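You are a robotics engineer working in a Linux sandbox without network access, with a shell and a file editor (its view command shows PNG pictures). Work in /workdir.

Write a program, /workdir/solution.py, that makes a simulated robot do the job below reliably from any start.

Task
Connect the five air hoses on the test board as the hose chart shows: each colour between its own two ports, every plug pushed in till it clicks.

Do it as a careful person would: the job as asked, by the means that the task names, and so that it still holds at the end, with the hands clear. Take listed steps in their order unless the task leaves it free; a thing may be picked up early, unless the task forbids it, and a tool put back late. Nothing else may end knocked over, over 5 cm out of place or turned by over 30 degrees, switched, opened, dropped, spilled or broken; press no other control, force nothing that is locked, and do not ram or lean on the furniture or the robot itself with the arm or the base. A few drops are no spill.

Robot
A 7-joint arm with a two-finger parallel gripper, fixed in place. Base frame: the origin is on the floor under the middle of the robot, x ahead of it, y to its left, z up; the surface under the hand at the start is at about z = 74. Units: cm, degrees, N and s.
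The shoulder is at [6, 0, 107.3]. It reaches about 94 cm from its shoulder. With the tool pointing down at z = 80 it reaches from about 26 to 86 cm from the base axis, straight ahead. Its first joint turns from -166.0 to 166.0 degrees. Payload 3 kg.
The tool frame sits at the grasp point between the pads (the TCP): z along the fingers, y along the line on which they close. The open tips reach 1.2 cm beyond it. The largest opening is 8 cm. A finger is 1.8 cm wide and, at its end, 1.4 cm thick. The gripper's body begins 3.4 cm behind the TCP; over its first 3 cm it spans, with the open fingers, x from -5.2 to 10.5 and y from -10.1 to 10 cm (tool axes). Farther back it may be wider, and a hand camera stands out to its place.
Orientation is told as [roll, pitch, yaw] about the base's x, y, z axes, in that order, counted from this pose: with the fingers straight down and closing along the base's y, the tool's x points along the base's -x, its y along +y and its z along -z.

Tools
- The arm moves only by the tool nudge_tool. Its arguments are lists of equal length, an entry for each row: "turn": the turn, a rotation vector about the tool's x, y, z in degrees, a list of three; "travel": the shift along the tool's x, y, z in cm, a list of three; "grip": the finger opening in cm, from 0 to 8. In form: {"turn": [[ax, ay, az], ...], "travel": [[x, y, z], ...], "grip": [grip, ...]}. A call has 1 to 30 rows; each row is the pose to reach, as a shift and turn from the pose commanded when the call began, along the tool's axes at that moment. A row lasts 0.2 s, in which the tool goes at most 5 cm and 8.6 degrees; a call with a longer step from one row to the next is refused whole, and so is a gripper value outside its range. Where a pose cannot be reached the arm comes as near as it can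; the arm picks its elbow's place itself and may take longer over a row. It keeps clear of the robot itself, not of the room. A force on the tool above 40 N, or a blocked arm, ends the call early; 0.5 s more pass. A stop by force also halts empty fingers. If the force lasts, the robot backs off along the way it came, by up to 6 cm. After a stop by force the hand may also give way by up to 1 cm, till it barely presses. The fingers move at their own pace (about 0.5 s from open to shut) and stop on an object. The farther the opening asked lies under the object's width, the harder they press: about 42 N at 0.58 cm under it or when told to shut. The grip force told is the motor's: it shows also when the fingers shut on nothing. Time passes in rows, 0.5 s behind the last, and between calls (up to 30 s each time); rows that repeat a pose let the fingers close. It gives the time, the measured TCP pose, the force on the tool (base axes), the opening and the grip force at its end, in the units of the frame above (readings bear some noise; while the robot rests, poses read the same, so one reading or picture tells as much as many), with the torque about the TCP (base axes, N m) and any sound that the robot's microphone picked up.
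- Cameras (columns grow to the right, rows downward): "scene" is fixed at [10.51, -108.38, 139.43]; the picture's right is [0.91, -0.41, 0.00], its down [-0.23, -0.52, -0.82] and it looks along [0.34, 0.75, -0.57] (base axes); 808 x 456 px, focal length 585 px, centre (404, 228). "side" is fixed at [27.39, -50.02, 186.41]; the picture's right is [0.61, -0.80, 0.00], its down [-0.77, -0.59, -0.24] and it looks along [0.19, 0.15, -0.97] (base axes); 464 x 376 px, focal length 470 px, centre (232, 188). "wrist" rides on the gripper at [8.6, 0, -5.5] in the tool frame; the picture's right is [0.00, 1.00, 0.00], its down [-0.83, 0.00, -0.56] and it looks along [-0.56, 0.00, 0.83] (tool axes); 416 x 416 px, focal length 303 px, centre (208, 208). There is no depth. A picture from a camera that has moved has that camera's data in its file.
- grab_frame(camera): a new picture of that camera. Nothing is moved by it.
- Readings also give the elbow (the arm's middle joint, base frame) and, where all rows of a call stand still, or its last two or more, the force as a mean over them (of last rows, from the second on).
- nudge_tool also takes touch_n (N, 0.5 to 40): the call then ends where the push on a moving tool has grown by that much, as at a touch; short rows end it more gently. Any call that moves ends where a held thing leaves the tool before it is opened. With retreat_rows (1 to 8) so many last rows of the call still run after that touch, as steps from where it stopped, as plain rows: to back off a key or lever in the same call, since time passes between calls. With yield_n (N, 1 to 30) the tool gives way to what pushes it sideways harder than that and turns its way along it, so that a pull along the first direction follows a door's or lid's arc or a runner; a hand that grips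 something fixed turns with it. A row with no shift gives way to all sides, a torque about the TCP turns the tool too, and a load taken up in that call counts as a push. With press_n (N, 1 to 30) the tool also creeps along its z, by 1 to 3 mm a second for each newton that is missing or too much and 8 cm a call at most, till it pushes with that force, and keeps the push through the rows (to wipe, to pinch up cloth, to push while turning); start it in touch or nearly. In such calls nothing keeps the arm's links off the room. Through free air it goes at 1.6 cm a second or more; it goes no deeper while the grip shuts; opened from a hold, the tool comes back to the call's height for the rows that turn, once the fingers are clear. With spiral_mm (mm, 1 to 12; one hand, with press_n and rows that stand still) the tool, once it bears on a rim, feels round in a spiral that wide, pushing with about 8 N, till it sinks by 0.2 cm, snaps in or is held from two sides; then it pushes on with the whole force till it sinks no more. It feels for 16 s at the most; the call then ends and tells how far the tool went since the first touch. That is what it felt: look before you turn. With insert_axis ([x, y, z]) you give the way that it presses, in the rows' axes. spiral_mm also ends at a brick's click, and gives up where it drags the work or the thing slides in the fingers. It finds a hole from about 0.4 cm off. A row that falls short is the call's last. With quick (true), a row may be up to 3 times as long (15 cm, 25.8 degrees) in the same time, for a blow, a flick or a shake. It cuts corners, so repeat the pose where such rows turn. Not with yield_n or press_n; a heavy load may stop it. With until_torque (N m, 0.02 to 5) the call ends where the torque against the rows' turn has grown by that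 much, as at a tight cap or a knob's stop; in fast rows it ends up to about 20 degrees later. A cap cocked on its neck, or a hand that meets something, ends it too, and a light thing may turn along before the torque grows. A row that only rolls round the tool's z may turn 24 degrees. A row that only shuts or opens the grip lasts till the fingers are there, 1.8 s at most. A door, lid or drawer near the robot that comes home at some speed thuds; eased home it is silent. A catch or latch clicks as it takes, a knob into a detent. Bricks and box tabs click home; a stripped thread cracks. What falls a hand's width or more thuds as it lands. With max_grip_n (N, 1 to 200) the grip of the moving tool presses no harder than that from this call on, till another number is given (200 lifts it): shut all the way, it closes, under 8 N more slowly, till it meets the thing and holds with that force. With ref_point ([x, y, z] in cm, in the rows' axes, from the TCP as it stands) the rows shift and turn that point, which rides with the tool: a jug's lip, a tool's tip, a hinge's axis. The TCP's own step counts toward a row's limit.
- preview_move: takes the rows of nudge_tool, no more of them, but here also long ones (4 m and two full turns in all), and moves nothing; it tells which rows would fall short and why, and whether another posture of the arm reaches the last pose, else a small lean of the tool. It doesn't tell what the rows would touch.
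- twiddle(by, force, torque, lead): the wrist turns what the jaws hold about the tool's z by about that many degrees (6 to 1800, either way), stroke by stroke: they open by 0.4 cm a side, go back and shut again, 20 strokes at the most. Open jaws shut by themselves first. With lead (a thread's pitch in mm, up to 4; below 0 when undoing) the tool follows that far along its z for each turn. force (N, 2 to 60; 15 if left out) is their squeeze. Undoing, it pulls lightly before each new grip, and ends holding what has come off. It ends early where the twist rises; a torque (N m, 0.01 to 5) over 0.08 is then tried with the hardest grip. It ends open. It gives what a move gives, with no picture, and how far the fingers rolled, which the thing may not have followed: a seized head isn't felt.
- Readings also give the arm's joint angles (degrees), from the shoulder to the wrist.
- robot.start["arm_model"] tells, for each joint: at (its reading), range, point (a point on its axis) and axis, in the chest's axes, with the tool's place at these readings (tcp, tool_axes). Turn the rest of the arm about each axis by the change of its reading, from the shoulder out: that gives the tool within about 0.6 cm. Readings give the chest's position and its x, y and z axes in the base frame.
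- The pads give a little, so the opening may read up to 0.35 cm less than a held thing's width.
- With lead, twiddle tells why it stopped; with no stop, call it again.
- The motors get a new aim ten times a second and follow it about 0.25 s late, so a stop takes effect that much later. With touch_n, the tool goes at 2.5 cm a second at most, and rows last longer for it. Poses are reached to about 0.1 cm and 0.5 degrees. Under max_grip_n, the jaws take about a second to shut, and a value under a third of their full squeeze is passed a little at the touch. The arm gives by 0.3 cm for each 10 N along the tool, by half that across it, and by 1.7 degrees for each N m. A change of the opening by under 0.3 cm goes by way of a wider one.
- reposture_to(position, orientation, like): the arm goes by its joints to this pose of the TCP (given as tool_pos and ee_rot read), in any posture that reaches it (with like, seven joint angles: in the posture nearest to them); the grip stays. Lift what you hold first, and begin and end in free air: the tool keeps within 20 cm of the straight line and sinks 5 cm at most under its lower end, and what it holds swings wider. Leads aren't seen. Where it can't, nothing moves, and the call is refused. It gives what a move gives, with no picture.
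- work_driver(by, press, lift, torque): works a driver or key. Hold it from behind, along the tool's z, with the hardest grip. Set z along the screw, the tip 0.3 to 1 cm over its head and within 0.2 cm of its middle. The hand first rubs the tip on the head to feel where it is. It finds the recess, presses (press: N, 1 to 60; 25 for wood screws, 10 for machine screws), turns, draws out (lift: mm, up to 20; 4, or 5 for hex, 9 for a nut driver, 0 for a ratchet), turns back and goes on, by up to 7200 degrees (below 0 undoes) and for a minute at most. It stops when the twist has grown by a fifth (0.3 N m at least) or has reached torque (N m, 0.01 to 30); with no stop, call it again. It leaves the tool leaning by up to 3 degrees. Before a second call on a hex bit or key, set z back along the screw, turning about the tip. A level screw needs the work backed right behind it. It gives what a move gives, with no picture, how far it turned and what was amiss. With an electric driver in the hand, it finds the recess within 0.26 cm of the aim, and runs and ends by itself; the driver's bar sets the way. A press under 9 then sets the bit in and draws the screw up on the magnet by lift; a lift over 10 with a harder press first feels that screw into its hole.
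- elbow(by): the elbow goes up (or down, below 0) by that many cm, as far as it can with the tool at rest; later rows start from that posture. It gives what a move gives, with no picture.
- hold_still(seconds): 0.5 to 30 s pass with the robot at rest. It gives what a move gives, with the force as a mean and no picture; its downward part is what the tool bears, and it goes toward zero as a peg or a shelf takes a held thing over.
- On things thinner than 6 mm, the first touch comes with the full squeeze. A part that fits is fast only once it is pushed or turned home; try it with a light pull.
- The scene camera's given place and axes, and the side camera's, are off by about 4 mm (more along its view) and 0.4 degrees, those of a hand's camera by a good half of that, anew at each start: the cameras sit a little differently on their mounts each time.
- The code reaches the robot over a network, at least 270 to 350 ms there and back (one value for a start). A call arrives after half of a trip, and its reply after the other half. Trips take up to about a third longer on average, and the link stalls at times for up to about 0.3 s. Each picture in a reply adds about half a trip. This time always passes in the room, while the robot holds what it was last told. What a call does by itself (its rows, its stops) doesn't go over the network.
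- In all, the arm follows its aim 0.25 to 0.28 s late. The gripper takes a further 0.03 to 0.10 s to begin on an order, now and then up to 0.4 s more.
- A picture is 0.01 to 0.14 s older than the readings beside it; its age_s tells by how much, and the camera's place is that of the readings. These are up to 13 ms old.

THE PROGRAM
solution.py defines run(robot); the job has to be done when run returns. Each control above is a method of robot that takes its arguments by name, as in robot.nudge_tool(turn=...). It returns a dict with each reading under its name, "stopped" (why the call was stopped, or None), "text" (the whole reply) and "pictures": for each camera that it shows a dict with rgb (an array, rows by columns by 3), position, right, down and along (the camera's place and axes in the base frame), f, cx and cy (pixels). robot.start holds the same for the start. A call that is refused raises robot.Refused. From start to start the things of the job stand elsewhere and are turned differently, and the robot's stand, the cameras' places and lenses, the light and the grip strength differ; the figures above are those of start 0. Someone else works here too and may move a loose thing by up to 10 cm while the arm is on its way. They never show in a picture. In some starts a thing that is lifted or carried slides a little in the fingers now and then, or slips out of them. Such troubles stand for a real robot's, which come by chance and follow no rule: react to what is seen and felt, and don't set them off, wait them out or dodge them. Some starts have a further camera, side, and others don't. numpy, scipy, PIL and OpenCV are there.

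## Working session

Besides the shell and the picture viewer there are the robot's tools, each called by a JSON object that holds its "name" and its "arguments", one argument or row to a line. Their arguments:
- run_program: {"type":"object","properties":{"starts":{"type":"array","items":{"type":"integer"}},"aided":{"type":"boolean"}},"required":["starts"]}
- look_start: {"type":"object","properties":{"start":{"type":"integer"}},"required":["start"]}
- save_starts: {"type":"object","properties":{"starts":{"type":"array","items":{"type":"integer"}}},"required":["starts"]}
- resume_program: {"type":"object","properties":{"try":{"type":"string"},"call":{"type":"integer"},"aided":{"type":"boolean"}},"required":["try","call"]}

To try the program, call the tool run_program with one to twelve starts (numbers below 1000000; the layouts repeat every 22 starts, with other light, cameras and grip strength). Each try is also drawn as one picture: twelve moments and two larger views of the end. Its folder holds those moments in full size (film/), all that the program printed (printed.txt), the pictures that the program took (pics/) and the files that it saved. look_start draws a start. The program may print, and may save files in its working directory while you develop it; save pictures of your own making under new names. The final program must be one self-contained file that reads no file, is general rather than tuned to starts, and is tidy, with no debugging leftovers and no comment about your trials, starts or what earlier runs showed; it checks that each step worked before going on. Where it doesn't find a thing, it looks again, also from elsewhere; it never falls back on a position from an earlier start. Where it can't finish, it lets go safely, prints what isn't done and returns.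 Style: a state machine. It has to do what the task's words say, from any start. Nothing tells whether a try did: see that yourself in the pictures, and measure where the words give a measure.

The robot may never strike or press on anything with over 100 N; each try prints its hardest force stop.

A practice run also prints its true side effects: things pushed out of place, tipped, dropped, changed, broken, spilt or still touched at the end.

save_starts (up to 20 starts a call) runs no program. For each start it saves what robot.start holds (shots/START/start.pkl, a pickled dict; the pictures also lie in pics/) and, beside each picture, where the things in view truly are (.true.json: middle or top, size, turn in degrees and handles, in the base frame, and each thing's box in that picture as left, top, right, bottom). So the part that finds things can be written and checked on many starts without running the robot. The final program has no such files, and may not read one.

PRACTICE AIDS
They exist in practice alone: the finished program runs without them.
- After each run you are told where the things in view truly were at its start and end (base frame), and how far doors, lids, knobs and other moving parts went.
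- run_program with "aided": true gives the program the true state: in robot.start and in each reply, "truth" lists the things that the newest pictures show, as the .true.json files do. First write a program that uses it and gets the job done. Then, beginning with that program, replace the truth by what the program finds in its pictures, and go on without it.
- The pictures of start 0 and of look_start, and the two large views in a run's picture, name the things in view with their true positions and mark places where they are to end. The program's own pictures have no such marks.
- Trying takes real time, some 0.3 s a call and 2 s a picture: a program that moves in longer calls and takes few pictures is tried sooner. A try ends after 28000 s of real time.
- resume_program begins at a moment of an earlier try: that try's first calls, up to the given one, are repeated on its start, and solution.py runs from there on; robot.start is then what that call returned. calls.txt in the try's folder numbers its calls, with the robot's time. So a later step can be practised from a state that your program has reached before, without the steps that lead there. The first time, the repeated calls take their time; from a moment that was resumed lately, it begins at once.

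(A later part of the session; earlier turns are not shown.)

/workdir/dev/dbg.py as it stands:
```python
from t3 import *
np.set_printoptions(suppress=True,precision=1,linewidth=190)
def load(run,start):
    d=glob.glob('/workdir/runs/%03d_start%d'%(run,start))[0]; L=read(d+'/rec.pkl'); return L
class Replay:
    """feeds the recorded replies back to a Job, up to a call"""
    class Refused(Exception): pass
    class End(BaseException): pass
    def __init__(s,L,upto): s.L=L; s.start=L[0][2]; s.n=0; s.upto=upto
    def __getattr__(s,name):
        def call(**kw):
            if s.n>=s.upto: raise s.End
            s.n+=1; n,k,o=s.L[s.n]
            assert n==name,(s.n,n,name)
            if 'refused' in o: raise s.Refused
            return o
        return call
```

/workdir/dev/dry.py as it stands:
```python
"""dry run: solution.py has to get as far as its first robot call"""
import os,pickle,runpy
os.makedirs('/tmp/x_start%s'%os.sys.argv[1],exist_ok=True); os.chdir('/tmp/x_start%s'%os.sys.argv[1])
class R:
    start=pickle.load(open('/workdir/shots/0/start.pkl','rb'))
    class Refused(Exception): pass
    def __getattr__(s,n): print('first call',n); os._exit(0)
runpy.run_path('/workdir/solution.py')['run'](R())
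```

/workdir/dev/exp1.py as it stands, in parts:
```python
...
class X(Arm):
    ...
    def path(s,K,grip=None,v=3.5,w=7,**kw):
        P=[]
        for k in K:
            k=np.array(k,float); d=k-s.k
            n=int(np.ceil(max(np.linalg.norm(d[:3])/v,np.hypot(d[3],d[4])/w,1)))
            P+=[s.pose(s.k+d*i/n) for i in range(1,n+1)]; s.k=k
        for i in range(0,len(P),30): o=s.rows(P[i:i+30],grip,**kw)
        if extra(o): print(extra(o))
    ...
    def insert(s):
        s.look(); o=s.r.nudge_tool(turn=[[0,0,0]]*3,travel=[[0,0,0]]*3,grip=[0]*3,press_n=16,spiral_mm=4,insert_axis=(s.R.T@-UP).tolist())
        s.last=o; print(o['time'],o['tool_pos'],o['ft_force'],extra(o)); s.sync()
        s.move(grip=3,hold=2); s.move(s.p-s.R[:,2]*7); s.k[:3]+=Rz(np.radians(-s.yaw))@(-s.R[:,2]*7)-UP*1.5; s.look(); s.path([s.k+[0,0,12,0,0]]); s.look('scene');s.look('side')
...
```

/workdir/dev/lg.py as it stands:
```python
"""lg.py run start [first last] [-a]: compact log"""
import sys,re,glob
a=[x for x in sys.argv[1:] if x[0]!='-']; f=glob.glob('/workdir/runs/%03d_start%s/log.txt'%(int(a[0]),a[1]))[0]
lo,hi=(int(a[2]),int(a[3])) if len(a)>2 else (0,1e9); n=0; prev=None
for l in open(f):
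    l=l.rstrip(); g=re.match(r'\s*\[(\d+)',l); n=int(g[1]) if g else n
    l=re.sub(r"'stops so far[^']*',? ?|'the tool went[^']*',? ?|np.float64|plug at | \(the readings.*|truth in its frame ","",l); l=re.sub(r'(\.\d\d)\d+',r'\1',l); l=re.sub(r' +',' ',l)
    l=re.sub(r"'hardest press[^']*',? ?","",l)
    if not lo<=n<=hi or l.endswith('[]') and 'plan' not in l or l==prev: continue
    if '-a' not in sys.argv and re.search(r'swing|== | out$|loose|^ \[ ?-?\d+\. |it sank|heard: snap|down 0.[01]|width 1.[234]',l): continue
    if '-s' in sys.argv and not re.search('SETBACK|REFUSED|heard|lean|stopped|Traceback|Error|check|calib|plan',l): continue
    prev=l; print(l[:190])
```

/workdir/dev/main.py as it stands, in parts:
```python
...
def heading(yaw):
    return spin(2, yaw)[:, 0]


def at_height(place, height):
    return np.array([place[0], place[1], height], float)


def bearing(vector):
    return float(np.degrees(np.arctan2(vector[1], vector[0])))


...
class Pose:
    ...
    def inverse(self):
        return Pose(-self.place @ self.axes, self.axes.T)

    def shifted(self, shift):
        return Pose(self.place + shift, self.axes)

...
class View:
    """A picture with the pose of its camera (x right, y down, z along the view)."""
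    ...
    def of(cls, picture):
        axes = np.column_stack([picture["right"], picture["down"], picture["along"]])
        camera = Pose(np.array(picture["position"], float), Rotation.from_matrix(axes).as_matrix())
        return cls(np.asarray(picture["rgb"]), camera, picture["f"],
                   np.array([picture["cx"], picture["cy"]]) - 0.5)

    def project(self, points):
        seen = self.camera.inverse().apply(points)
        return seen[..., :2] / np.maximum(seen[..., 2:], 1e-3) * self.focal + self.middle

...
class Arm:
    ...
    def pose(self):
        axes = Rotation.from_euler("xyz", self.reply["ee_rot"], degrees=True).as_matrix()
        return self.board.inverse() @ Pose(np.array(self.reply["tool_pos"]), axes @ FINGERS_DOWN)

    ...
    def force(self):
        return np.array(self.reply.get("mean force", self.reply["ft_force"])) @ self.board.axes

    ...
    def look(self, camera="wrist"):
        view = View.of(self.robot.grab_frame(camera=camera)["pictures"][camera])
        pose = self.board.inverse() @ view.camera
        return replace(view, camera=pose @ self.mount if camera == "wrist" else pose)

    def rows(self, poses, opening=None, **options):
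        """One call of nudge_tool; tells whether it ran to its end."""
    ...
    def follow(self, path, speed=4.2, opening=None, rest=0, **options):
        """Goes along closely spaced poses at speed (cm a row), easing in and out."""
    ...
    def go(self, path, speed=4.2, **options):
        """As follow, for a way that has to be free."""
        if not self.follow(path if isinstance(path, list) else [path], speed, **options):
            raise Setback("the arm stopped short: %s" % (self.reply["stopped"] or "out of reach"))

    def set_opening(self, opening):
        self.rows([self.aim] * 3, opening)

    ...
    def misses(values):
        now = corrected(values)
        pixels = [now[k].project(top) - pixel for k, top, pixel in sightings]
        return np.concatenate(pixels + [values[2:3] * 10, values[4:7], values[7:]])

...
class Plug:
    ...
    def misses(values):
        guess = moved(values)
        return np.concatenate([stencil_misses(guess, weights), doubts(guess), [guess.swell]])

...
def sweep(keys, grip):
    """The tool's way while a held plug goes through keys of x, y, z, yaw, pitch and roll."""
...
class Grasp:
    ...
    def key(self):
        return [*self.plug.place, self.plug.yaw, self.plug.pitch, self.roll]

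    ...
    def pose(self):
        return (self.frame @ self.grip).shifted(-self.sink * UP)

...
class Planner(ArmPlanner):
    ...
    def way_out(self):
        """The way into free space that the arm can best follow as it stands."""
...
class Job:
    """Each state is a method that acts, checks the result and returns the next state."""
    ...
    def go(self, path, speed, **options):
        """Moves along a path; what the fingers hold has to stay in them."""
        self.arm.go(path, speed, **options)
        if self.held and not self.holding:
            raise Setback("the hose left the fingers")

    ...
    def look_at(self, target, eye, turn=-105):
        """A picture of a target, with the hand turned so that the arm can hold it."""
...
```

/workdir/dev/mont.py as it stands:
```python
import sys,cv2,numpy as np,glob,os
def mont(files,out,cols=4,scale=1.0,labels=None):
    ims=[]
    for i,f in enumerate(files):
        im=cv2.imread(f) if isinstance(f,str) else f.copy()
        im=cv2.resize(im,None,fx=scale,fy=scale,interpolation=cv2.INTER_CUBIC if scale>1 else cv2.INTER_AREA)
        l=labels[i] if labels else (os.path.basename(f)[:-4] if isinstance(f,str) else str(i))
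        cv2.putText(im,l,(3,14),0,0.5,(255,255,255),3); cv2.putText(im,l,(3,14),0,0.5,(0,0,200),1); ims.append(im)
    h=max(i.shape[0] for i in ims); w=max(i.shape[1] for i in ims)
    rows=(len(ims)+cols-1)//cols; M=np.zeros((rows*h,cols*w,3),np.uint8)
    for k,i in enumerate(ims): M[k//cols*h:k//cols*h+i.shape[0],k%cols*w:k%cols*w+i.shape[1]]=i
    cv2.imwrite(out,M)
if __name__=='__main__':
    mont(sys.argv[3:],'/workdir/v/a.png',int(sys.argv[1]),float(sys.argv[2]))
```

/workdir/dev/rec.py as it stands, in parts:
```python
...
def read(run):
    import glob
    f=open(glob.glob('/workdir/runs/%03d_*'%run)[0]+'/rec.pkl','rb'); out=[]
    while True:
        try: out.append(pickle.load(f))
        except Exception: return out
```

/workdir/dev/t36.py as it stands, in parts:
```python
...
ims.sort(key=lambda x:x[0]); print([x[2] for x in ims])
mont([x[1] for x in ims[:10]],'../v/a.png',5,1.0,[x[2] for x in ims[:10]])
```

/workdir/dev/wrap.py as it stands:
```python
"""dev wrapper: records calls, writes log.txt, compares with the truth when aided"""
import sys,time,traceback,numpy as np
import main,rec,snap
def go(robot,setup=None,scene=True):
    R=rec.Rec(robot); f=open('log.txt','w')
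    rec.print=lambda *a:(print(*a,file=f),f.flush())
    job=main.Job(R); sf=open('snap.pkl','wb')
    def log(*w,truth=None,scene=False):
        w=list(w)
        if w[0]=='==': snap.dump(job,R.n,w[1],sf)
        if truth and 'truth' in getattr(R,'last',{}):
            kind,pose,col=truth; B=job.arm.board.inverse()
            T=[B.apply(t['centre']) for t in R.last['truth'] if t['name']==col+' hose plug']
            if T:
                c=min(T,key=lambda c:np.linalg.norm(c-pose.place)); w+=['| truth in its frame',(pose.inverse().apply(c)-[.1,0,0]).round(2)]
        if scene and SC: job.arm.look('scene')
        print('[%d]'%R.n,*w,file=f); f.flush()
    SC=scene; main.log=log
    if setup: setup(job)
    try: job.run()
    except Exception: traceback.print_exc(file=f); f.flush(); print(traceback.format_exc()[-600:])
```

{"name": "run_program", "arguments": {
  "starts": [18,40,62],
  "aided": true
}}

```text
start 18: the program ran to its end; ended at 94 s after 58 calls; force stops 0; side effects: none; picture: runs/032_start18/film.png
truly, at the start (base frame, cm): blue air hose middle [49.3, 56.5, 74.4]; blue hose plug middle [31.9, 56.0, 74.7], turned 88.0 degrees; blue hose plug middle [66.7, 56.8, 74.6], turned 91.0 degrees; blue air hose middle [8.7, 69.9, 74.4]; blue hose plug middle [-7.7, 75.3, 74.6], turned 65.0 degrees; blue hose plug middle [25.9, 67.8, 74.6], turned 88.0 degrees; red air hose middle [37.6, 55.6, 74.4]; red hose plug middle [20.6, 59.4, 74.6], turned 78.0 degrees; red hose plug middle [54.5, 51.7, 74.6], turned 77.0 degrees; yellow air hose middle [5.2, 53.0, 74.6]; yellow hose plug middle [-11.6, 50.3, 74.7], turned 93.0 degrees; yellow hose plug middle [22.2, 54.6, 74.7], turned 88.0 degrees; green air hose middle [1.6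, 67.0, 74.4]; green hose plug middle [-15.7, 68.7, 74.6], turned 85.0 degrees; green hose plug middle [18.8, 65.1, 74.6], turned 83.0 degrees
truly, at the end (base frame, cm): blue air hose middle [49.3, 56.5, 74.4]; blue hose plug middle [31.9, 56.0, 74.7], turned 88.0 degrees; blue hose plug middle [66.7, 56.8, 74.6], turned 91.0 degrees; blue air hose middle [8.7, 69.9, 74.4]; blue hose plug middle [-7.7, 75.3, 74.6], turned 65.0 degrees; blue hose plug middle [25.9, 67.8, 74.6], turned 88.0 degrees; red air hose middle [37.6, 55.6, 74.4]; red hose plug middle [20.6, 59.4, 74.6], turned 78.0 degrees; red hose plug middle [54.5, 51.7, 74.6], turned 77.0 degrees; yellow air hose middle [6.5, 55.1, 74.6]; yellow hose plug middle [-6.2, 60.8, 74.7], turned 74.0 degrees; yellow hose plug middle [22.3, 54.9, 74.7], turned 91.0 degrees; green air hose middle [1.6, 67.0, 74.4]; green hose plug middle [-15.7, 68.7, 74.6], turned 85.0 degrees; green hose plug middle [18.8, 65.1, 74.6], turned 83.0 degrees
True [17.3 29.6  3.4] [-0.2 -0.9 -1. ]
6 False [18.5 31.   3.2] [-5.  -3.4 -1.1] 1.38 stopped in row 10: the force on the tool changed by as much 
10 False [18.8 31.2  3.2] [-5.3 -5.8 -1.2] 1.25 stopped in row 5: the force on the tool changed by as much a
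12 False [18.8 31.2  3. ] [-13.4  -9.8  -2. ] 1.25 stopped in row 5: the force on the tool changed by as much a
12 False [18.8 31.2  3. ] [-13.9 -10.4  -1.3] 1.25 stopped in row 4: the force on the tool changed by as much a

start 40: the program ran to its end; ended at 98 s after 58 calls; force stops 0; side effects: none; picture: runs/032_start40/film.png
truly, at the start (base frame, cm): blue air hose middle [49.3, 56.5, 74.4]; blue hose plug middle [31.9, 56.0, 74.7], turned 88.0 degrees; blue hose plug middle [66.7, 56.8, 74.6], turned 91.0 degrees; blue air hose middle [8.7, 69.9, 74.4]; blue hose plug middle [-7.7, 75.3, 74.6], turned 65.0 degrees; blue hose plug middle [25.9, 67.8, 74.6], turned 88.0 degrees; red air hose middle [37.6, 55.6, 74.4]; red hose plug middle [20.6, 59.4, 74.6], turned 78.0 degrees; red hose plug middle [54.5, 51.7, 74.6], turned 77.0 degrees; yellow air hose middle [5.2, 53.0, 74.6]; yellow hose plug middle [-11.6, 50.3, 74.7], turned 93.0 degrees; yellow hose plug middle [22.2, 54.6, 74.7], turned 88.0 degrees; green air hose middle [1.6, 67.0, 74.4]; green hose plug middle [-15.7, 68.7, 74.6], turned 85.0 degrees; green hose plug middle [18.8, 65.1, 74.6], turned 83.0 degrees; hose chart middle [30.0, 83.8, 87.3], turned -6.0 degrees
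truly, at the end (base frame, cm): blue air hose middle [49.3, 56.5, 74.4]; blue hose plug middle [31.9, 56.0, 74.7], turned 88.0 degrees; blue hose plug middle [66.7, 56.8, 74.6], turned 91.0 degrees; blue air hose middle [8.7, 69.9, 74.4]; blue hose plug middle [-7.7, 75.3, 74.6], turned 65.0 degrees; blue hose plug middle [25.9, 67.8, 74.6], turned 88.0 degrees; red air hose middle [37.6, 55.6, 74.4]; red hose plug middle [20.6, 59.4, 74.6], turned 78.0 degrees; red hose plug middle [54.5, 51.7, 74.6], turned 77.0 degrees; yellow air hose middle [7.5, 55.3, 74.5]; yellow hose plug middle [-1.5, 61.8, 75.0], turned 151.0 degrees; yellow hose plug middle [22.2, 54.8, 74.7], turned 88.0 degrees; green air hose middle [1.6, 67.0, 74.4]; green hose plug middle [-15.7, 68.7, 74.6], turned 85.0 degrees; green hose plug middle [18.8, 65.1, 74.6], turned 83.0 degrees
True [19.6 24.3  3.3] [-5.2  2.2 -0.8]
6 False [20.5 24.5  3.3] [-7.7  1.   0.3] 1.19 stopped in row 6: the force on the tool changed by as much a
10 False [20.6 24.6  3.3] [-9.4 -0.1 -1.2] 1.19 stopped in row 5: the force on the tool changed by as much a
12 False [20.7 24.7  3.2] [-6.9 -0.1 -1.8] 1.19 stopped in row 4: the force on the tool changed by as much a
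12 False [20.9 24.9  3.1] [-9.1 -0.2 -0.2] 1.19 stopped in row 5: the force on the tool changed by as much a

start 62: the program ran to its end; ended at 100 s after 58 calls; force stops 0; side effects: none; picture: runs/032_start62/film.png
truly, at the start (base frame, cm): blue air hose middle [49.3, 56.5, 74.4]; blue hose plug middle [31.9, 56.0, 74.7], turned 88.0 degrees; blue hose plug middle [66.7, 56.8, 74.6], turned 91.0 degrees; blue air hose middle [8.7, 69.9, 74.4]; blue hose plug middle [-7.7, 75.3, 74.6], turned 65.0 degrees; blue hose plug middle [25.9, 67.8, 74.6], turned 88.0 degrees; red air hose middle [37.6, 55.6, 74.4]; red hose plug middle [20.6, 59.4, 74.6], turned 78.0 degrees; red hose plug middle [54.5, 51.7, 74.6], turned 77.0 degrees; yellow air hose middle [5.2, 53.0, 74.6]; yellow hose plug middle [-11.6, 50.3, 74.7], turned 93.0 degrees; yellow hose plug middle [22.2, 54.6, 74.7], turned 88.0 degrees; green air hose middle [1.6, 67.0, 74.4]; green hose plug middle [-15.7, 68.7, 74.6], turned 85.0 degrees; green hose plug middle [18.8, 65.1, 74.6], turned 83.0 degrees
truly, at the end (base frame, cm): blue air hose middle [49.3, 56.5, 74.4]; blue hose plug middle [31.9, 56.0, 74.7], turned 88.0 degrees; blue hose plug middle [66.7, 56.8, 74.6], turned 91.0 degrees; blue air hose middle [8.7, 69.9, 74.4]; blue hose plug middle [-7.7, 75.3, 74.6], turned 65.0 degrees; blue hose plug middle [25.9, 67.8, 74.6], turned 88.0 degrees; red air hose middle [37.6, 55.6, 74.4]; red hose plug middle [20.6, 59.4, 74.6], turned 78.0 degrees; red hose plug middle [54.5, 51.7, 74.6], turned 77.0 degrees; yellow air hose middle [7.9, 55.2, 74.6]; yellow hose plug middle [0.6, 61.3, 74.7], turned 85.0 degrees; yellow hose plug middle [22.1, 54.9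, 74.7], turned 88.0 degrees; green air hose middle [1.6, 67.0, 74.4]; green hose plug middle [-15.7, 68.7, 74.6], turned 85.0 degrees; green hose plug middle [18.8, 65.1, 74.6], turned 83.0 degrees
False [19.8 23.4  3.2] [-6.5  2.5 -1.1]
6 False [20.2 23.3  3.1] [-9.1  2.7 -1.9] 1.35 stopped in row 6: the force on the tool changed by as much a
10 False [20.3 23.3  3. ] [-12.    2.7  -3.1] 1.3 stopped in row 4: the force on the tool changed by as much a
12 False [20.2 23.2  2.9] [-8.3  2.1 -2.5] 1.25 stopped in row 4: the force on the tool changed by as much a
12 False [20.4 23.1  2.7] [-8.9  1.7 -2. ] 1.25 stopped in row 5: the force on the tool changed by as much a
```

```bash
cd /workdir/dev; export OMP_NUM_THREADS=1; cat > t38.py <<'EOF'
import dbg,snap,sys
from main import *
from mont import mont
ims=[]
run=int(sys.argv[1])
for s in map(int,sys.argv[2:]):
    L=dbg.load(run,s); a=snap.load(run,s,999).arm
    P=[(kw['camera'],o) for n,kw,o in L if n=='grab_frame'][-2:]
    for cam,o in P:
        v=View.of(o['pictures'][cam]); v=replace(v,camera=a.board.inverse()@v.camera@(a.mount if cam=='wrist' else Pose(np.zeros(3),np.eye(3))))
        q=v.project(np.array([10,23,.3])); d=np.linalg.norm(v.camera.place-[10,23,0]); h=int(9*v.focal/d)
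        ims.append(cv2.resize(cv2.getRectSubPix(v.rgb,(2*h,2*h),tuple(map(float,q)))[...,::-1],(270,270),interpolation=cv2.INTER_CUBIC))
mont(ims,'../v/a.png',6,1.0,['']*len(ims))
EOF
python t38.py 32 18 40 62; python - <<'EOF'
import dbg
L=dbg.load(32,18)
for c in (46,48,50): print(L[c][0],L[c][2]['text'][:900],'\n')
EOF
```

```text
nudge_tool time: 73.8
tool_pos: [-6.49, 59.99, 77.2]
ee_rot: [-0.3, 48.1, 7.5]
ft_force: [3.4, -5.0, -1.1]
moment: [-0.06, -0.02, -0.12]
gripper_width: 1.38
grip_force: 31.3
joint angles: [40.6, 68.5, 54.9, 106.2, -8.0, 40.1, 77.6]
elbow: [25.23, 25.3, 114.5]
joints allow a turn about the tool's z of: [70.0, -310.0]
chest position: [0.02, -0.02, 107.31]
chest axes: [[1.0, 0.0, -0.0001], [0.0, 1.0, 0.0001], [0.0001, -0.0001, 1.0]]
stopped in row 10: the force on the tool changed by as much as was asked; the commanded pose now lies on the row's line, as far along as the tool got 

nudge_tool time: 76.1
tool_pos: [-6.75, 60.32, 77.23]
ee_rot: [-0.5, 47.9, 7.2]
ft_force: [5.8, -5.3, -1.2]
moment: [-0.12, -0.01, -0.17]
gripper_width: 1.25
grip_force: 30.9
joint angles: [41.5, 68.5, 54.7, 105.4, -7.8, 40.4, 77.9]
elbow: [24.98, 25.76, 114.39]
joints allow a turn about the tool's z of: [70.0, -310.0]
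chest position: [0.02, -0.02, 107.31]
chest axes: [[1.0, 0.0, -0.0001], [0.0, 1.0, 0.0001], [0.0001, -0.0001, 1.0]]
stopped in row 5: the force on the tool changed by as much as was asked; the commanded pose now lies on the row's line, as far along as the tool got 

nudge_tool time: 78.3
tool_pos: [-6.69, 60.25, 77.0]
ee_rot: [-1.3, 47.7, 6.3]
ft_force: [9.8, -13.4, -2.0]
moment: [-0.23, -0.13, -0.21]
gripper_width: 1.25
grip_force: 31.2
joint angles: [41.8, 68.4, 54.3, 105.3, -7.5, 40.3, 78.2]
elbow: [24.78, 25.9, 114.64]
joints allow a turn about the tool's z of: [70.0, -310.0]
chest position: [0.03, -0.03, 107.31]
chest axes: [[1.0, 0.0, -0.0002], [0.0, 1.0, 0.0002], [0.0002, -0.0002, 1.0]]
stopped in row 5: the force on the tool changed by as much as was asked; the commanded pose now lies on the row's line, as far along as the tool got 
```

View /workdir/v/a.png

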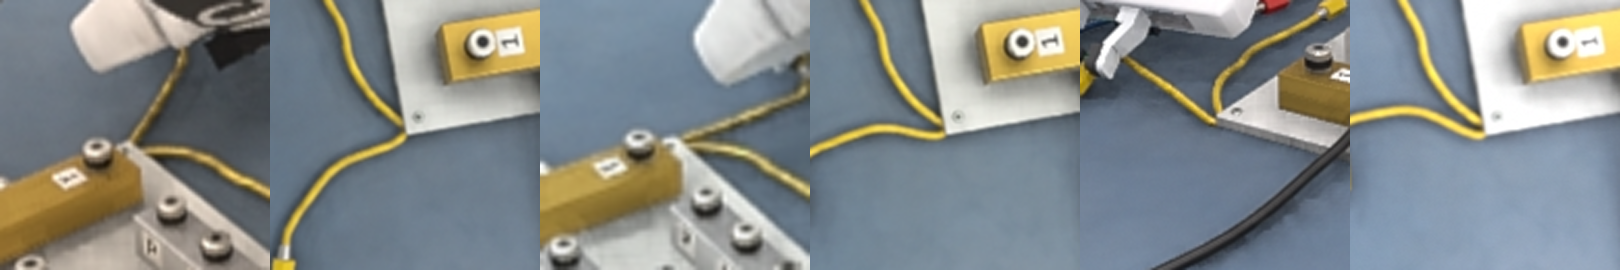

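```bash
cd /workdir/dev; export OMP_NUM_THREADS=1; cat > ../solution.py <<'EOF'
import sys,os; sys.path.insert(0,'/workdir/dev')
import wrap as W,main
from main import *
def run(robot):
    B={18:60,40:20,62:-15}[int(os.getcwd().split('start')[-1])]
    main.Job.plan_to_fetch=lambda s,p:None
    old=main.Job.plan_to_shift
    def shift(s,plugs,rests):
        s.misses+=[p.place+[0,1,0] for p in plugs]*3+[p.place for p in plugs]*3
        r=old(s,[max(plugs,key=lambda p:p.place[1])],rests); s.misses.clear(); return r
    main.Job.plan_to_shift=shift
    def carry(self):
        a=self.arm; g=self.held; corner=np.array([10,23,0.])
        off=g.plug.place-corner; R=np.linalg.norm(off[:2])
        keys=[g.key]+[[*at_height(corner+(R-2.5)*heading(b),0.9),*g.key[3:]] for b in np.linspace(bearing(off),B,6)]
        print(g.plug,a.follow(sweep(keys,g.grip),2,touch_n=7),a.pose.place.round(1),a.force.round(1))
        a.follow([a.aim.shifted(6*heading(B))],0.3,touch_n=6)
        for limit in (15,22,30,30,30):
            a.rows([a.aim]*25,press_n=limit,insert_axis=(heading(B)@a.aim.axes).tolist()); print(limit,a.pose.place.round(2),a.force.round(1),a.width,a.reply['stopped'] and a.reply['stopped'][:60]); a.look('scene')
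            if np.linalg.norm(a.pose.place-corner)>R+4 or a.width<.1: break
        a.follow([a.aim.shifted(-1.5*heading(B))],0.5); a.set_opening(3.2); self.held=None; a.follow(self.planner.way_out(),2.5); self.look_at((10,23,0),(14,24,37))
        return None
    main.Job.carry=carry
    W.go(robot)
EOF
python -u dry.py 18; python lg.py 30 16 520 1300 | cut -c1-150 | sed 's/; the commanded.*//' | grep -v "check [A-Z0-9 ]* 1.[012]\| held \| grasp \| lay \|stands\|pushed\|arch\|width" | head -70
```

```text
first call grab_frame
[529] plan ['green [ -6.4 -31.5 0.6]'] None []
[546] close [ -4.97 -26.71 2.24] -115.9 49.5 0.0 6.70 True | [4.45 1.14 2.98]
[560] plan ['green [ -4.5 -32.5 0.6]'] None []
[575] plan ['green [ -4.5 -32.5 0.6]'] None []
[596] plan ['green [ -4.5 -32.5 0.6]'] None []
[597] SETBACK found no green plug that the hand can get at
[606] plan ['green [ -4.5 -32.5 0.6]'] None []
[621] plan ['green [ -4.5 -32.5 0.6]'] None []
[642] plan ['green [ -4.5 -32.5 0.6]'] None []
[643] SETBACK found no green plug that the hand can get at
[652] plan ['green [ -4.5 -32.5 0.6]'] None []
[667] plan ['green [ -4.5 -32.5 0.6]'] None []
[688] plan ['green [ -4.5 -32.5 0.6]'] None []
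[689] SETBACK found no green plug that the hand can get at
[701] plan ['red [21.2 -5.9 0.6]', 'red [ 12. -39.1 0.6]'] ('red [ 12. -39.1 0.6]', (-1.7), (1.66)) ['red [12. 40. 0.6]']
[706] close [ 11.96 -39.23 0.65] -106.4 0.0 0.96 0.0 True | [ 0.05 0.06 -0.03]
[727] plan ['red [21. 7.3 0.6]', 'red [11.9 40.2 0.6]'] ('red [11.9 40.2 0.6]', (-10.1), (1.66)) []
[732] close [11.95 40.18 0.86] 93.4 4.0 0.96 0.0 True | [-0.18 -0.01 -0.05]
[758] plan ['blue [14.4 -8.2 0.6]', 'blue [ 7.6 -42. 0.6]'] ('blue [ 7.6 -42. 0.6]', (0.3), (1.66)) ['blue [12. 40. 0.6]']
[763] close [ 7.55 -42.1 0.65] -102.6 0.0 0.96 0.0 True | [ 0.09 0.06 -0.03]
[765] down 0.22 [ 0.2 0.1 -0.2]
[784] plan ['blue [19.2 6.6 0.6]', 'blue [11.9 40.3 0.6]'] ('blue [11.9 40.3 0.6]', (-8.8), (1.66)) []
[789] close [11.99 40.34 0.65] 97.9 0.0 0.95 0.0 True | [-0.03 0.02 0.07]
[812] plan ['blue [15.1 41.1 0.6]'] ('blue [15.1 41.1 0.6]', (5.5), (1.66)) []
[817] close [15.13 41.1 0.82] 31.4 0.5 0.97 0.0 True | [ 0.02 -0.06 -0. ]
[818] SETBACK cannot get at the blue [15.1 41.1 0.8]
[828] plan ['blue [15.1 41.1 0.8]'] ('blue [15.1 41.1 0.8]', (1.5), (0.0)) []
[834] close [15.17 41.08 0.65] 31.1 0.0 0.97 0.0 True | [-0.01 -0.02 0.17]
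[864] plan ['red [ 18. -32.5 0.9]'] ('red [ 18. -32.5 0.9]', (5.4), (8.33)) []
[869] close [ 17.96 -32.58 0.88] -50.6 11.5 0.96 0.0 True | [0.05 0.02 0.07]
[870] SETBACK cannot get at the red [ 18. -32.6 0.9]
[879] plan ['red [ 18. -32.6 0.9]'] ('red [ 18. -32.6 0.9]', (8.0), (8.33)) []
[884] close [ 17.98 -32.57 0.9 ] -49.6 12.6 0.96 0.0 True | [ 0.05 -0.01 0.06]
 [893 nudge_tool t=2116.3] ['heard: pop']
 [894 nudge_tool t=2118.0] ["stopped in row 4: the force on the tool changed by as much as was asked
[894] practice pop 4 [9.99e-03 1.69e-06 1.00e+00]
 [899 nudge_tool t=2126.6] ['heard: thud']
[912] check PUSH A -7.71 0.0
[927] plan ['red [24. -2.2 0.8]'] None []
[948] plan ['red [24. -2.2 0.8]'] None []
[965] close [ 19.47 -10.79 4.4 ] 42.3 34.0 0.0 10.70 True | [9.35 3.19 2.3 ]
[980] plan ['red [ -0.8 -33.6 1.3]'] ('red [ -0.8 -33.6 1.3]', (9.9), (20.0)) []
[985] close [ -0.82 -33.75 1.26] -103.6 25.3 0.97 0.0 True | [0.03 0.12 0.02]
[985] in the way yellow
[994] plan ['yellow [ -2.9 -41.6 0.6]'] ('yellow [ -2.9 -41.6 0.6]', (-2.4), (3.33)) ['yellow [ 9.4 -40.8 0.6]']
[999] close [ -2.97 -41.58 0.65] -93.7 0.0 0.95 0.0 True | [0.1 0.16 0.07]
[1013] plan ['red [ -0. -33.6 0.6]'] ('red [ -0. -33.6 0.6]', (14.0), (23.33)) ['red [ 2.8 -33.7 0.6]']
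[1019] close [ -0.05 -33.48 1.09] -115.0 20.4 0.96 0.0 True | [-0.06 0.17 0.05]
[1019] in the way yellow
[1028] plan ['yellow [ 2.6 -39.9 1.2]'] ('yellow [ 2.6 -39.9 1.2]', (-9.2), (0.0)) ['yellow [ 9.4 -40.8 0.6]']
[1033] close [ 2.57 -39.94 1.17] -78.2 22.8 0.97 0.0 True | [0.08 0.07 0.02]
[1047] plan ['red [ -0.1 -33.5 1.1]'] ('red [ -0.1 -33.5 1.1]', (-7.0), (3.33)) ['red [ 2.8 -33.7 0.6]']
[1052] close [ 0.18 -33.31 1.11] -115.2 21.3 0.94 0.0 True | [0.06 0.07 0.07]
[1052] in the way yellow
[1061] plan ['yellow [ -3.2 -39.5 1. ]'] ('yellow [ -3.2 -39.5 1. ]', (-10.4), (0.0)) ['yellow [ 9.4 -40.8 0.6]']
[1066] close [ -3.22 -39.62 1.02] -102.6 18.8 0.97 0.0 True | [0.04 0.13 0.04]
[1080] plan ['red [ 0.2 -33.3 1.1]'] ('red [ 0.2 -33.3 1.1]', (13.5), (20.0)) []
[1085] close [ 0.33 -33.22 1.18] -115.7 21.5 0.97 0.0 True | [ 0.05 0.12 -0. ]
[1085] in the way yellow
[1094] plan ['yellow [ 2.7 -40.1 1. ]'] ('yellow [ 2.7 -40.1 1. ]', (-9.5), (0.0)) ['yellow [ 9.4 -40.8 0.6]']
[1099] close [ 2.66 -40.18 1.02] -80.6 18.6 0.97 0.0 True | [0.13 0.08 0.07]
[1113] plan ['red [ 0.3 -33.2 1.2]'] ('red [ 0.3 -33.2 1.2]', (12.8), (20.0)) []
[1118] close [ 0.39 -33.36 1.19] -115.6 21.0 0.97 0.0 True | [ 0. 0.13 -0.04]
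[1128] again [ 0.05 -0.06 1.66] False [-2.2 1. 18.4] 2706.9
 [1137 nudge_tool t=2724.4] ['heard: pop, thud', 'stopped in row 9: the force on the tool passed its limit at 47 N
[1138] SETBACK the arm stopped short: stopped in row 9: the force on the tool passed its limit at 47 N
[1153] check PUSHER IN -5.8 0.0
[1153] check PUSH P 0.99 0.82
[1159] plan [] None []
[1174] plan ['yellow [-1.5 3.8 1.4]'] None []
```

{"name": "run_program", "arguments": {
  "starts": [18,40,62],
  "aided": true
}}

```text
start 18: the program ran to its end; ended at 122 s after 63 calls; force stops 0; side effects: none; picture: runs/033_start18/film.png
truly, at the start (base frame, cm): blue air hose middle [49.3, 56.5, 74.4]; blue hose plug middle [31.9, 56.0, 74.7], turned 88.0 degrees; blue hose plug middle [66.7, 56.8, 74.6], turned 91.0 degrees; blue air hose middle [8.7, 69.9, 74.4]; blue hose plug middle [-7.7, 75.3, 74.6], turned 65.0 degrees; blue hose plug middle [25.9, 67.8, 74.6], turned 88.0 degrees; red air hose middle [37.6, 55.6, 74.4]; red hose plug middle [20.6, 59.4, 74.6], turned 78.0 degrees; red hose plug middle [54.5, 51.7, 74.6], turned 77.0 degrees; yellow air hose middle [5.2, 53.0, 74.6]; yellow hose plug middle [-11.6, 50.3, 74.7], turned 93.0 degrees; yellow hose plug middle [22.2, 54.6, 74.7], turned 88.0 degrees; green air hose middle [1.6, 67.0, 74.4]; green hose plug middle [-15.7, 68.7, 74.6], turned 85.0 degrees; green hose plug middle [18.8, 65.1, 74.6], turned 83.0 degrees
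truly, at the end (base frame, cm): blue air hose middle [49.3, 56.5, 74.4]; blue hose plug middle [31.9, 56.0, 74.7], turned 88.0 degrees; blue hose plug middle [66.7, 56.8, 74.6], turned 91.0 degrees; blue air hose middle [8.7, 69.9, 74.4]; blue hose plug middle [-7.7, 75.3, 74.6], turned 65.0 degrees; blue hose plug middle [25.9, 67.8, 74.6], turned 88.0 degrees; red air hose middle [37.6, 55.6, 74.4]; red hose plug middle [20.6, 59.4, 74.6], turned 78.0 degrees; red hose plug middle [54.5, 51.7, 74.6], turned 77.0 degrees; yellow air hose middle [5.6, 54.4, 74.7]; yellow hose plug middle [-9.7, 55.1, 74.7], turned 101.0 degrees; yellow hose plug middle [22.0, 54.8, 74.6], turned 87.0 degrees; green air hose middle [1.6, 67.0, 74.4]; green hose plug middle [-15.7, 68.7, 74.6], turned 85.0 degrees; green hose plug middle [18.8, 65.1, 74.6], turned 83.0 degrees
yellow hose at [ 9.3 32.   0.2] True [13.3 28.7  1.9] [ 0.2  1.4 -0.3]
15 [14.26 30.47  1.78] [ -8.2 -11.4  -2.4] 0.44 None
22 [14.37 30.49  1.57] [-12.5 -17.6  -3.5] 0.44 None
30 [14.36 30.56  1.49] [-17.4 -24.3  -3.9] 0.44 None
30 [14.36 30.55  1.48] [-17.4 -24.7  -4.2] 0.44 None
30 [14.35 30.55  1.48] [-17.4 -24.7  -4.1] 0.44 None

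start 40: the program ran to its end; ended at 123 s after 62 calls; force stops 0; side effects: none; picture: runs/033_start40/film.png
truly, at the start (base frame, cm): blue air hose middle [49.3, 56.5, 74.4]; blue hose plug middle [31.9, 56.0, 74.7], turned 88.0 degrees; blue hose plug middle [66.7, 56.8, 74.6], turned 91.0 degrees; blue air hose middle [8.7, 69.9, 74.4]; blue hose plug middle [-7.7, 75.3, 74.6], turned 65.0 degrees; blue hose plug middle [25.9, 67.8, 74.6], turned 88.0 degrees; red air hose middle [37.6, 55.6, 74.4]; red hose plug middle [20.6, 59.4, 74.6], turned 78.0 degrees; red hose plug middle [54.5, 51.7, 74.6], turned 77.0 degrees; yellow air hose middle [5.2, 53.0, 74.6]; yellow hose plug middle [-11.6, 50.3, 74.7], turned 93.0 degrees; yellow hose plug middle [22.2, 54.6, 74.7], turned 88.0 degrees; green air hose middle [1.6, 67.0, 74.4]; green hose plug middle [-15.7, 68.7, 74.6], turned 85.0 degrees; green hose plug middle [18.8, 65.1, 74.6], turned 83.0 degrees; hose chart middle [30.0, 83.8, 87.3], turned -6.0 degrees
truly, at the end (base frame, cm): blue air hose middle [49.3, 56.5, 74.4]; blue hose plug middle [31.9, 56.0, 74.7], turned 88.0 degrees; blue hose plug middle [66.7, 56.8, 74.6], turned 91.0 degrees; blue air hose middle [8.7, 69.9, 74.4]; blue hose plug middle [-7.7, 75.3, 74.6], turned 65.0 degrees; blue hose plug middle [25.9, 67.8, 74.6], turned 88.0 degrees; red air hose middle [37.6, 55.6, 74.4]; red hose plug middle [20.6, 59.4, 74.6], turned 78.0 degrees; red hose plug middle [54.5, 51.7, 74.6], turned 77.0 degrees; yellow air hose middle [6.7, 55.0, 74.6]; yellow hose plug middle [-5.3, 57.8, 74.6], turned 102.0 degrees; yellow hose plug middle [22.1, 54.7, 74.6], turned 88.0 degrees; green air hose middle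 [1.6, 67.0, 74.4]; green hose plug middle [-15.7, 68.7, 74.6], turned 85.0 degrees; green hose plug middle [18.8, 65.1, 74.6], turned 83.0 degrees
yellow hose at [ 9.3 32.   0.2] True [16.2 25.3  1.9] [-0.3  0.4  0.3]
15 [17.52 25.79  1.61] [-13.8  -2.3  -1.9] 0.41 None
22 [17.65 25.84  1.42] [-21.3  -4.   -2.4] 0.42 None
30 [17.74 25.91  1.28] [-29.2  -5.8  -2.5] 0.43 None
30 [17.75 25.91  1.28] [-29.7  -5.9  -2.5] 0.43 None
30 [17.77 25.91  1.27] [-29.6  -6.   -2.5] 0.43 None

start 62: the program ran to its end; ended at 129 s after 62 calls; force stops 0; side effects: none; picture: runs/033_start62/film.png
truly, at the start (base frame, cm): blue air hose middle [49.3, 56.5, 74.4]; blue hose plug middle [31.9, 56.0, 74.7], turned 88.0 degrees; blue hose plug middle [66.7, 56.8, 74.6], turned 91.0 degrees; blue air hose middle [8.7, 69.9, 74.4]; blue hose plug middle [-7.7, 75.3, 74.6], turned 65.0 degrees; blue hose plug middle [25.9, 67.8, 74.6], turned 88.0 degrees; red air hose middle [37.6, 55.6, 74.4]; red hose plug middle [20.6, 59.4, 74.6], turned 78.0 degrees; red hose plug middle [54.5, 51.7, 74.6], turned 77.0 degrees; yellow air hose middle [5.2, 53.0, 74.6]; yellow hose plug middle [-11.6, 50.3, 74.7], turned 93.0 degrees; yellow hose plug middle [22.2, 54.6, 74.7], turned 88.0 degrees; green air hose middle [1.6, 67.0, 74.4]; green hose plug middle [-15.7, 68.7, 74.6], turned 85.0 degrees; green hose plug middle [18.8, 65.1, 74.6], turned 83.0 degrees
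truly, at the end (base frame, cm): blue air hose middle [49.3, 56.5, 74.4]; blue hose plug middle [31.9, 56.0, 74.7], turned 88.0 degrees; blue hose plug middle [66.7, 56.8, 74.6], turned 91.0 degrees; blue air hose middle [8.7, 69.9, 74.4]; blue hose plug middle [-7.7, 75.3, 74.6], turned 65.0 degrees; blue hose plug middle [25.9, 67.8, 74.6], turned 88.0 degrees; red air hose middle [37.6, 55.6, 74.4]; red hose plug middle [20.6, 59.4, 74.6], turned 78.0 degrees; red hose plug middle [54.5, 51.7, 74.6], turned 77.0 degrees; yellow air hose middle [7.6, 54.9, 74.6]; yellow hose plug middle [-1.4, 57.9, 74.7], turned 97.0 degrees; yellow hose plug middle [22.1, 54.7, 74.6], turned 87.0 degrees; green air hose middle [1.6, 67.0, 74.4]; green hose plug middle [-15.7, 68.7, 74.6], turned 85.0 degrees; green hose plug middle [18.8, 65.1, 74.6], turned 83.0 degrees
yellow hose at [ 9.3 32.   0.2] True [16.  21.2  2.1] [-2.2  1.8 -1. ]
15 [16.79 21.33  1.63] [-12.3   7.9  -2.3] 0.36 None
22 [16.96 21.35  1.52] [-19.   11.2  -2.8] 0.37 None
30 [17.18 21.38  1.31] [-26.5  14.4  -3.3] 0.36 None
30 [17.18 21.38  1.32] [-27.3  14.6  -3.3] 0.36 None
30 [17.2  21.37  1.39] [-27.1  14.6  -3.4] 0.39 None
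```

```bash
cd /workdir/dev; export OMP_NUM_THREADS=1; python - <<'EOF'
s=open('../solution.py').read()
s=s.replace("B={18:60,40:20,62:-15}[","side,BS={18:(-1,(-40,0,40)),40:(1,(95,125,0)),62:(-1,(50,-75,20))}[")
s=s.replace("[max(plugs,key=lambda p:p.place[1])]","[max(plugs,key=lambda p:side*p.place[1])]")
a=s.index("        keys=[g.key]"); b=s.index("        a.follow([a.aim.shifted(-1.5")
s=s[:a]+'''        last=bearing(off); key=g.key; print(g.plug)
        for B in BS:
            keys=[key]+[[*at_height(corner+(R-2.5)*heading(b),1.2),*g.key[3:]] for b in np.linspace(last,B,8)]; key=keys[-1]; last=B
            a.follow(sweep(keys,g.grip),2,touch_n=7)
            a.follow([a.aim.shifted(6*heading(B))],0.3,touch_n=6)
            a.rows([a.aim]*30,press_n=30,insert_axis=(heading(B)@a.aim.axes).tolist()); print(B,a.pose.place.round(1),a.force.round(),a.width); a.look('scene')
            if np.linalg.norm(a.pose.place-corner)>R+5 or a.width<.1: break
'''+s[b:]
open('../solution.py','w').write(s)
EOF
python -u dry.py 18
```

```text
first call grab_frame
```

{"name": "run_program", "arguments": {
  "starts": [18,40,62],
  "aided": true
}}

```text
start 18: the program ran to its end; ended at 119 s after 63 calls; force stops 0; side effects: none; picture: runs/034_start18/film.png
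truly, at the start (base frame, cm): blue air hose middle [49.3, 56.5, 74.4]; blue hose plug middle [31.9, 56.0, 74.7], turned 88.0 degrees; blue hose plug middle [66.7, 56.8, 74.6], turned 91.0 degrees; blue air hose middle [8.7, 69.9, 74.4]; blue hose plug middle [-7.7, 75.3, 74.6], turned 65.0 degrees; blue hose plug middle [25.9, 67.8, 74.6], turned 88.0 degrees; red air hose middle [37.6, 55.6, 74.4]; red hose plug middle [20.6, 59.4, 74.6], turned 78.0 degrees; red hose plug middle [54.5, 51.7, 74.6], turned 77.0 degrees; yellow air hose middle [5.2, 53.0, 74.6]; yellow hose plug middle [-11.6, 50.3, 74.7], turned 93.0 degrees; yellow hose plug middle [22.2, 54.6, 74.7], turned 88.0 degrees; green air hose middle [1.6, 67.0, 74.4]; green hose plug middle [-15.7, 68.7, 74.6], turned 85.0 degrees; green hose plug middle [18.8, 65.1, 74.6], turned 83.0 degrees
truly, at the end (base frame, cm): blue air hose middle [49.3, 56.5, 74.4]; blue hose plug middle [31.9, 56.0, 74.7], turned 89.0 degrees; blue hose plug middle [66.7, 56.8, 74.6], turned 91.0 degrees; blue air hose middle [8.7, 69.9, 74.4]; blue hose plug middle [-7.7, 75.3, 74.6], turned 65.0 degrees; blue hose plug middle [25.9, 67.8, 74.6], turned 88.0 degrees; red air hose middle [37.7, 55.9, 74.4]; red hose plug middle [21.2, 61.5, 74.6], turned 67.0 degrees; red hose plug middle [54.5, 51.7, 74.6], turned 77.0 degrees; yellow air hose middle [-1.4, 55.2, 74.7]; yellow hose plug middle [-11.6, 50.5, 74.7], turned 94.0 degrees; yellow hose plug middle [7.2, 64.4, 74.7], turned 125.0 degrees; green air hose middle [1.6, 67.1, 74.4]; green hose plug middle [-15.7, 68.7, 74.6], turned 85.0 degrees; green hose plug middle [18.9, 65.1, 74.6], turned 82.0 degrees
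yellow hose at [13.3 13.8  0.2]
-40 [14.7 14.   1.3] [-14.  27.  -2.] 0.38
0 [19.3 21.6  1.9] [-28.   1.  -4.] 0.39
40 [17.1 27.8  2.3] [-20. -19.  -6.] 0.4

start 40: the program ran to its end; ended at 124 s after 62 calls; force stops 0; side effects: none; picture: runs/034_start40/film.png
truly, at the start (base frame, cm): blue air hose middle [49.3, 56.5, 74.4]; blue hose plug middle [31.9, 56.0, 74.7], turned 88.0 degrees; blue hose plug middle [66.7, 56.8, 74.6], turned 91.0 degrees; blue air hose middle [8.7, 69.9, 74.4]; blue hose plug middle [-7.7, 75.3, 74.6], turned 65.0 degrees; blue hose plug middle [25.9, 67.8, 74.6], turned 88.0 degrees; red air hose middle [37.6, 55.6, 74.4]; red hose plug middle [20.6, 59.4, 74.6], turned 78.0 degrees; red hose plug middle [54.5, 51.7, 74.6], turned 77.0 degrees; yellow air hose middle [5.2, 53.0, 74.6]; yellow hose plug middle [-11.6, 50.3, 74.7], turned 93.0 degrees; yellow hose plug middle [22.2, 54.6, 74.7], turned 88.0 degrees; green air hose middle [1.6, 67.0, 74.4]; green hose plug middle [-15.7, 68.7, 74.6], turned 85.0 degrees; green hose plug middle [18.8, 65.1, 74.6], turned 83.0 degrees; hose chart middle [30.0, 83.8, 87.3], turned -6.0 degrees
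truly, at the end (base frame, cm): blue air hose middle [49.3, 56.5, 74.4]; blue hose plug middle [31.9, 56.0, 74.7], turned 88.0 degrees; blue hose plug middle [66.7, 56.8, 74.6], turned 91.0 degrees; blue air hose middle [8.7, 69.9, 74.4]; blue hose plug middle [-7.7, 75.3, 74.6], turned 65.0 degrees; blue hose plug middle [25.9, 67.8, 74.6], turned 88.0 degrees; red air hose middle [37.6, 55.6, 74.4]; red hose plug middle [20.6, 59.4, 74.6], turned 78.0 degrees; red hose plug middle [54.5, 51.7, 74.6], turned 77.0 degrees; yellow air hose middle [7.3, 55.2, 74.6]; yellow hose plug middle [-3.1, 57.6, 74.7], turned -70.0 degrees; yellow hose plug middle [22.0, 55.0, 74.7], turned 87.0 degrees; green air hose middle [1.6, 67.0, 74.4]; green hose plug middle [-15.7, 68.7, 74.6], turned 85.0 degrees; green hose plug middle [18.8, 65.1, 74.6], turned 83.0 degrees
yellow hose at [ 9.3 32.   0.2]
95 [ 9.1 32.   1.9] [  2. -28.  -5.] 0.42
125 [ 5.3 30.7  2.4] [ 15. -24.  -7.] 0.42
0 [18.1 24.   1.6] [-27.  -0.  -4.] 0.43

start 62: the program ran to its end; ended at 173 s after 82 calls; force stops 1, the hardest at 41 N; side effects: none; picture: runs/034_start62/film.png
truly, at the start (base frame, cm): blue air hose middle [49.3, 56.5, 74.4]; blue hose plug middle [31.9, 56.0, 74.7], turned 88.0 degrees; blue hose plug middle [66.7, 56.8, 74.6], turned 91.0 degrees; blue air hose middle [8.7, 69.9, 74.4]; blue hose plug middle [-7.7, 75.3, 74.6], turned 65.0 degrees; blue hose plug middle [25.9, 67.8, 74.6], turned 88.0 degrees; red air hose middle [37.6, 55.6, 74.4]; red hose plug middle [20.6, 59.4, 74.6], turned 78.0 degrees; red hose plug middle [54.5, 51.7, 74.6], turned 77.0 degrees; yellow air hose middle [5.2, 53.0, 74.6]; yellow hose plug middle [-11.6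, 50.3, 74.7], turned 93.0 degrees; yellow hose plug middle [22.2, 54.6, 74.7], turned 88.0 degrees; green air hose middle [1.6, 67.0, 74.4]; green hose plug middle [-15.7, 68.7, 74.6], turned 85.0 degrees; green hose plug middle [18.8, 65.1, 74.6], turned 83.0 degrees
truly, at the end (base frame, cm): blue air hose middle [49.3, 56.5, 74.4]; blue hose plug middle [31.9, 56.0, 74.7], turned 88.0 degrees; blue hose plug middle [66.7, 56.8, 74.6], turned 91.0 degrees; blue air hose middle [8.7, 69.9, 74.4]; blue hose plug middle [-7.7, 75.3, 74.6], turned 65.0 degrees; blue hose plug middle [25.9, 67.8, 74.6], turned 88.0 degrees; red air hose middle [37.6, 55.6, 74.4]; red hose plug middle [20.6, 59.4, 74.6], turned 78.0 degrees; red hose plug middle [54.5, 51.7, 74.6], turned 77.0 degrees; yellow air hose middle [-0.7, 56.5, 74.6]; yellow hose plug middle [-11.6, 50.8, 74.7], turned 95.0 degrees; yellow hose plug middle [7.7, 64.3, 74.7], turned 96.0 degrees; green air hose middle [1.6, 67.0, 74.4]; green hose plug middle [-15.7, 68.7, 74.6], turned 85.0 degrees; green hose plug middle [18.8, 65.1, 74.6], turned 83.0 degrees
PUSHER IN: cannot get at the yellow hose at [13.1 15.3  0.2]
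yellow hose at [13.6  9.4  0.2]
50 [21.5 25.1  1.7] [-29. -12.  -2.] 0.38
-75 [21.6 16.8  1.3] [-15.   4.  -1.] 0.35
20 [21.8 24.3  1.8] [-27.  -9.  -2.] 0.36
```

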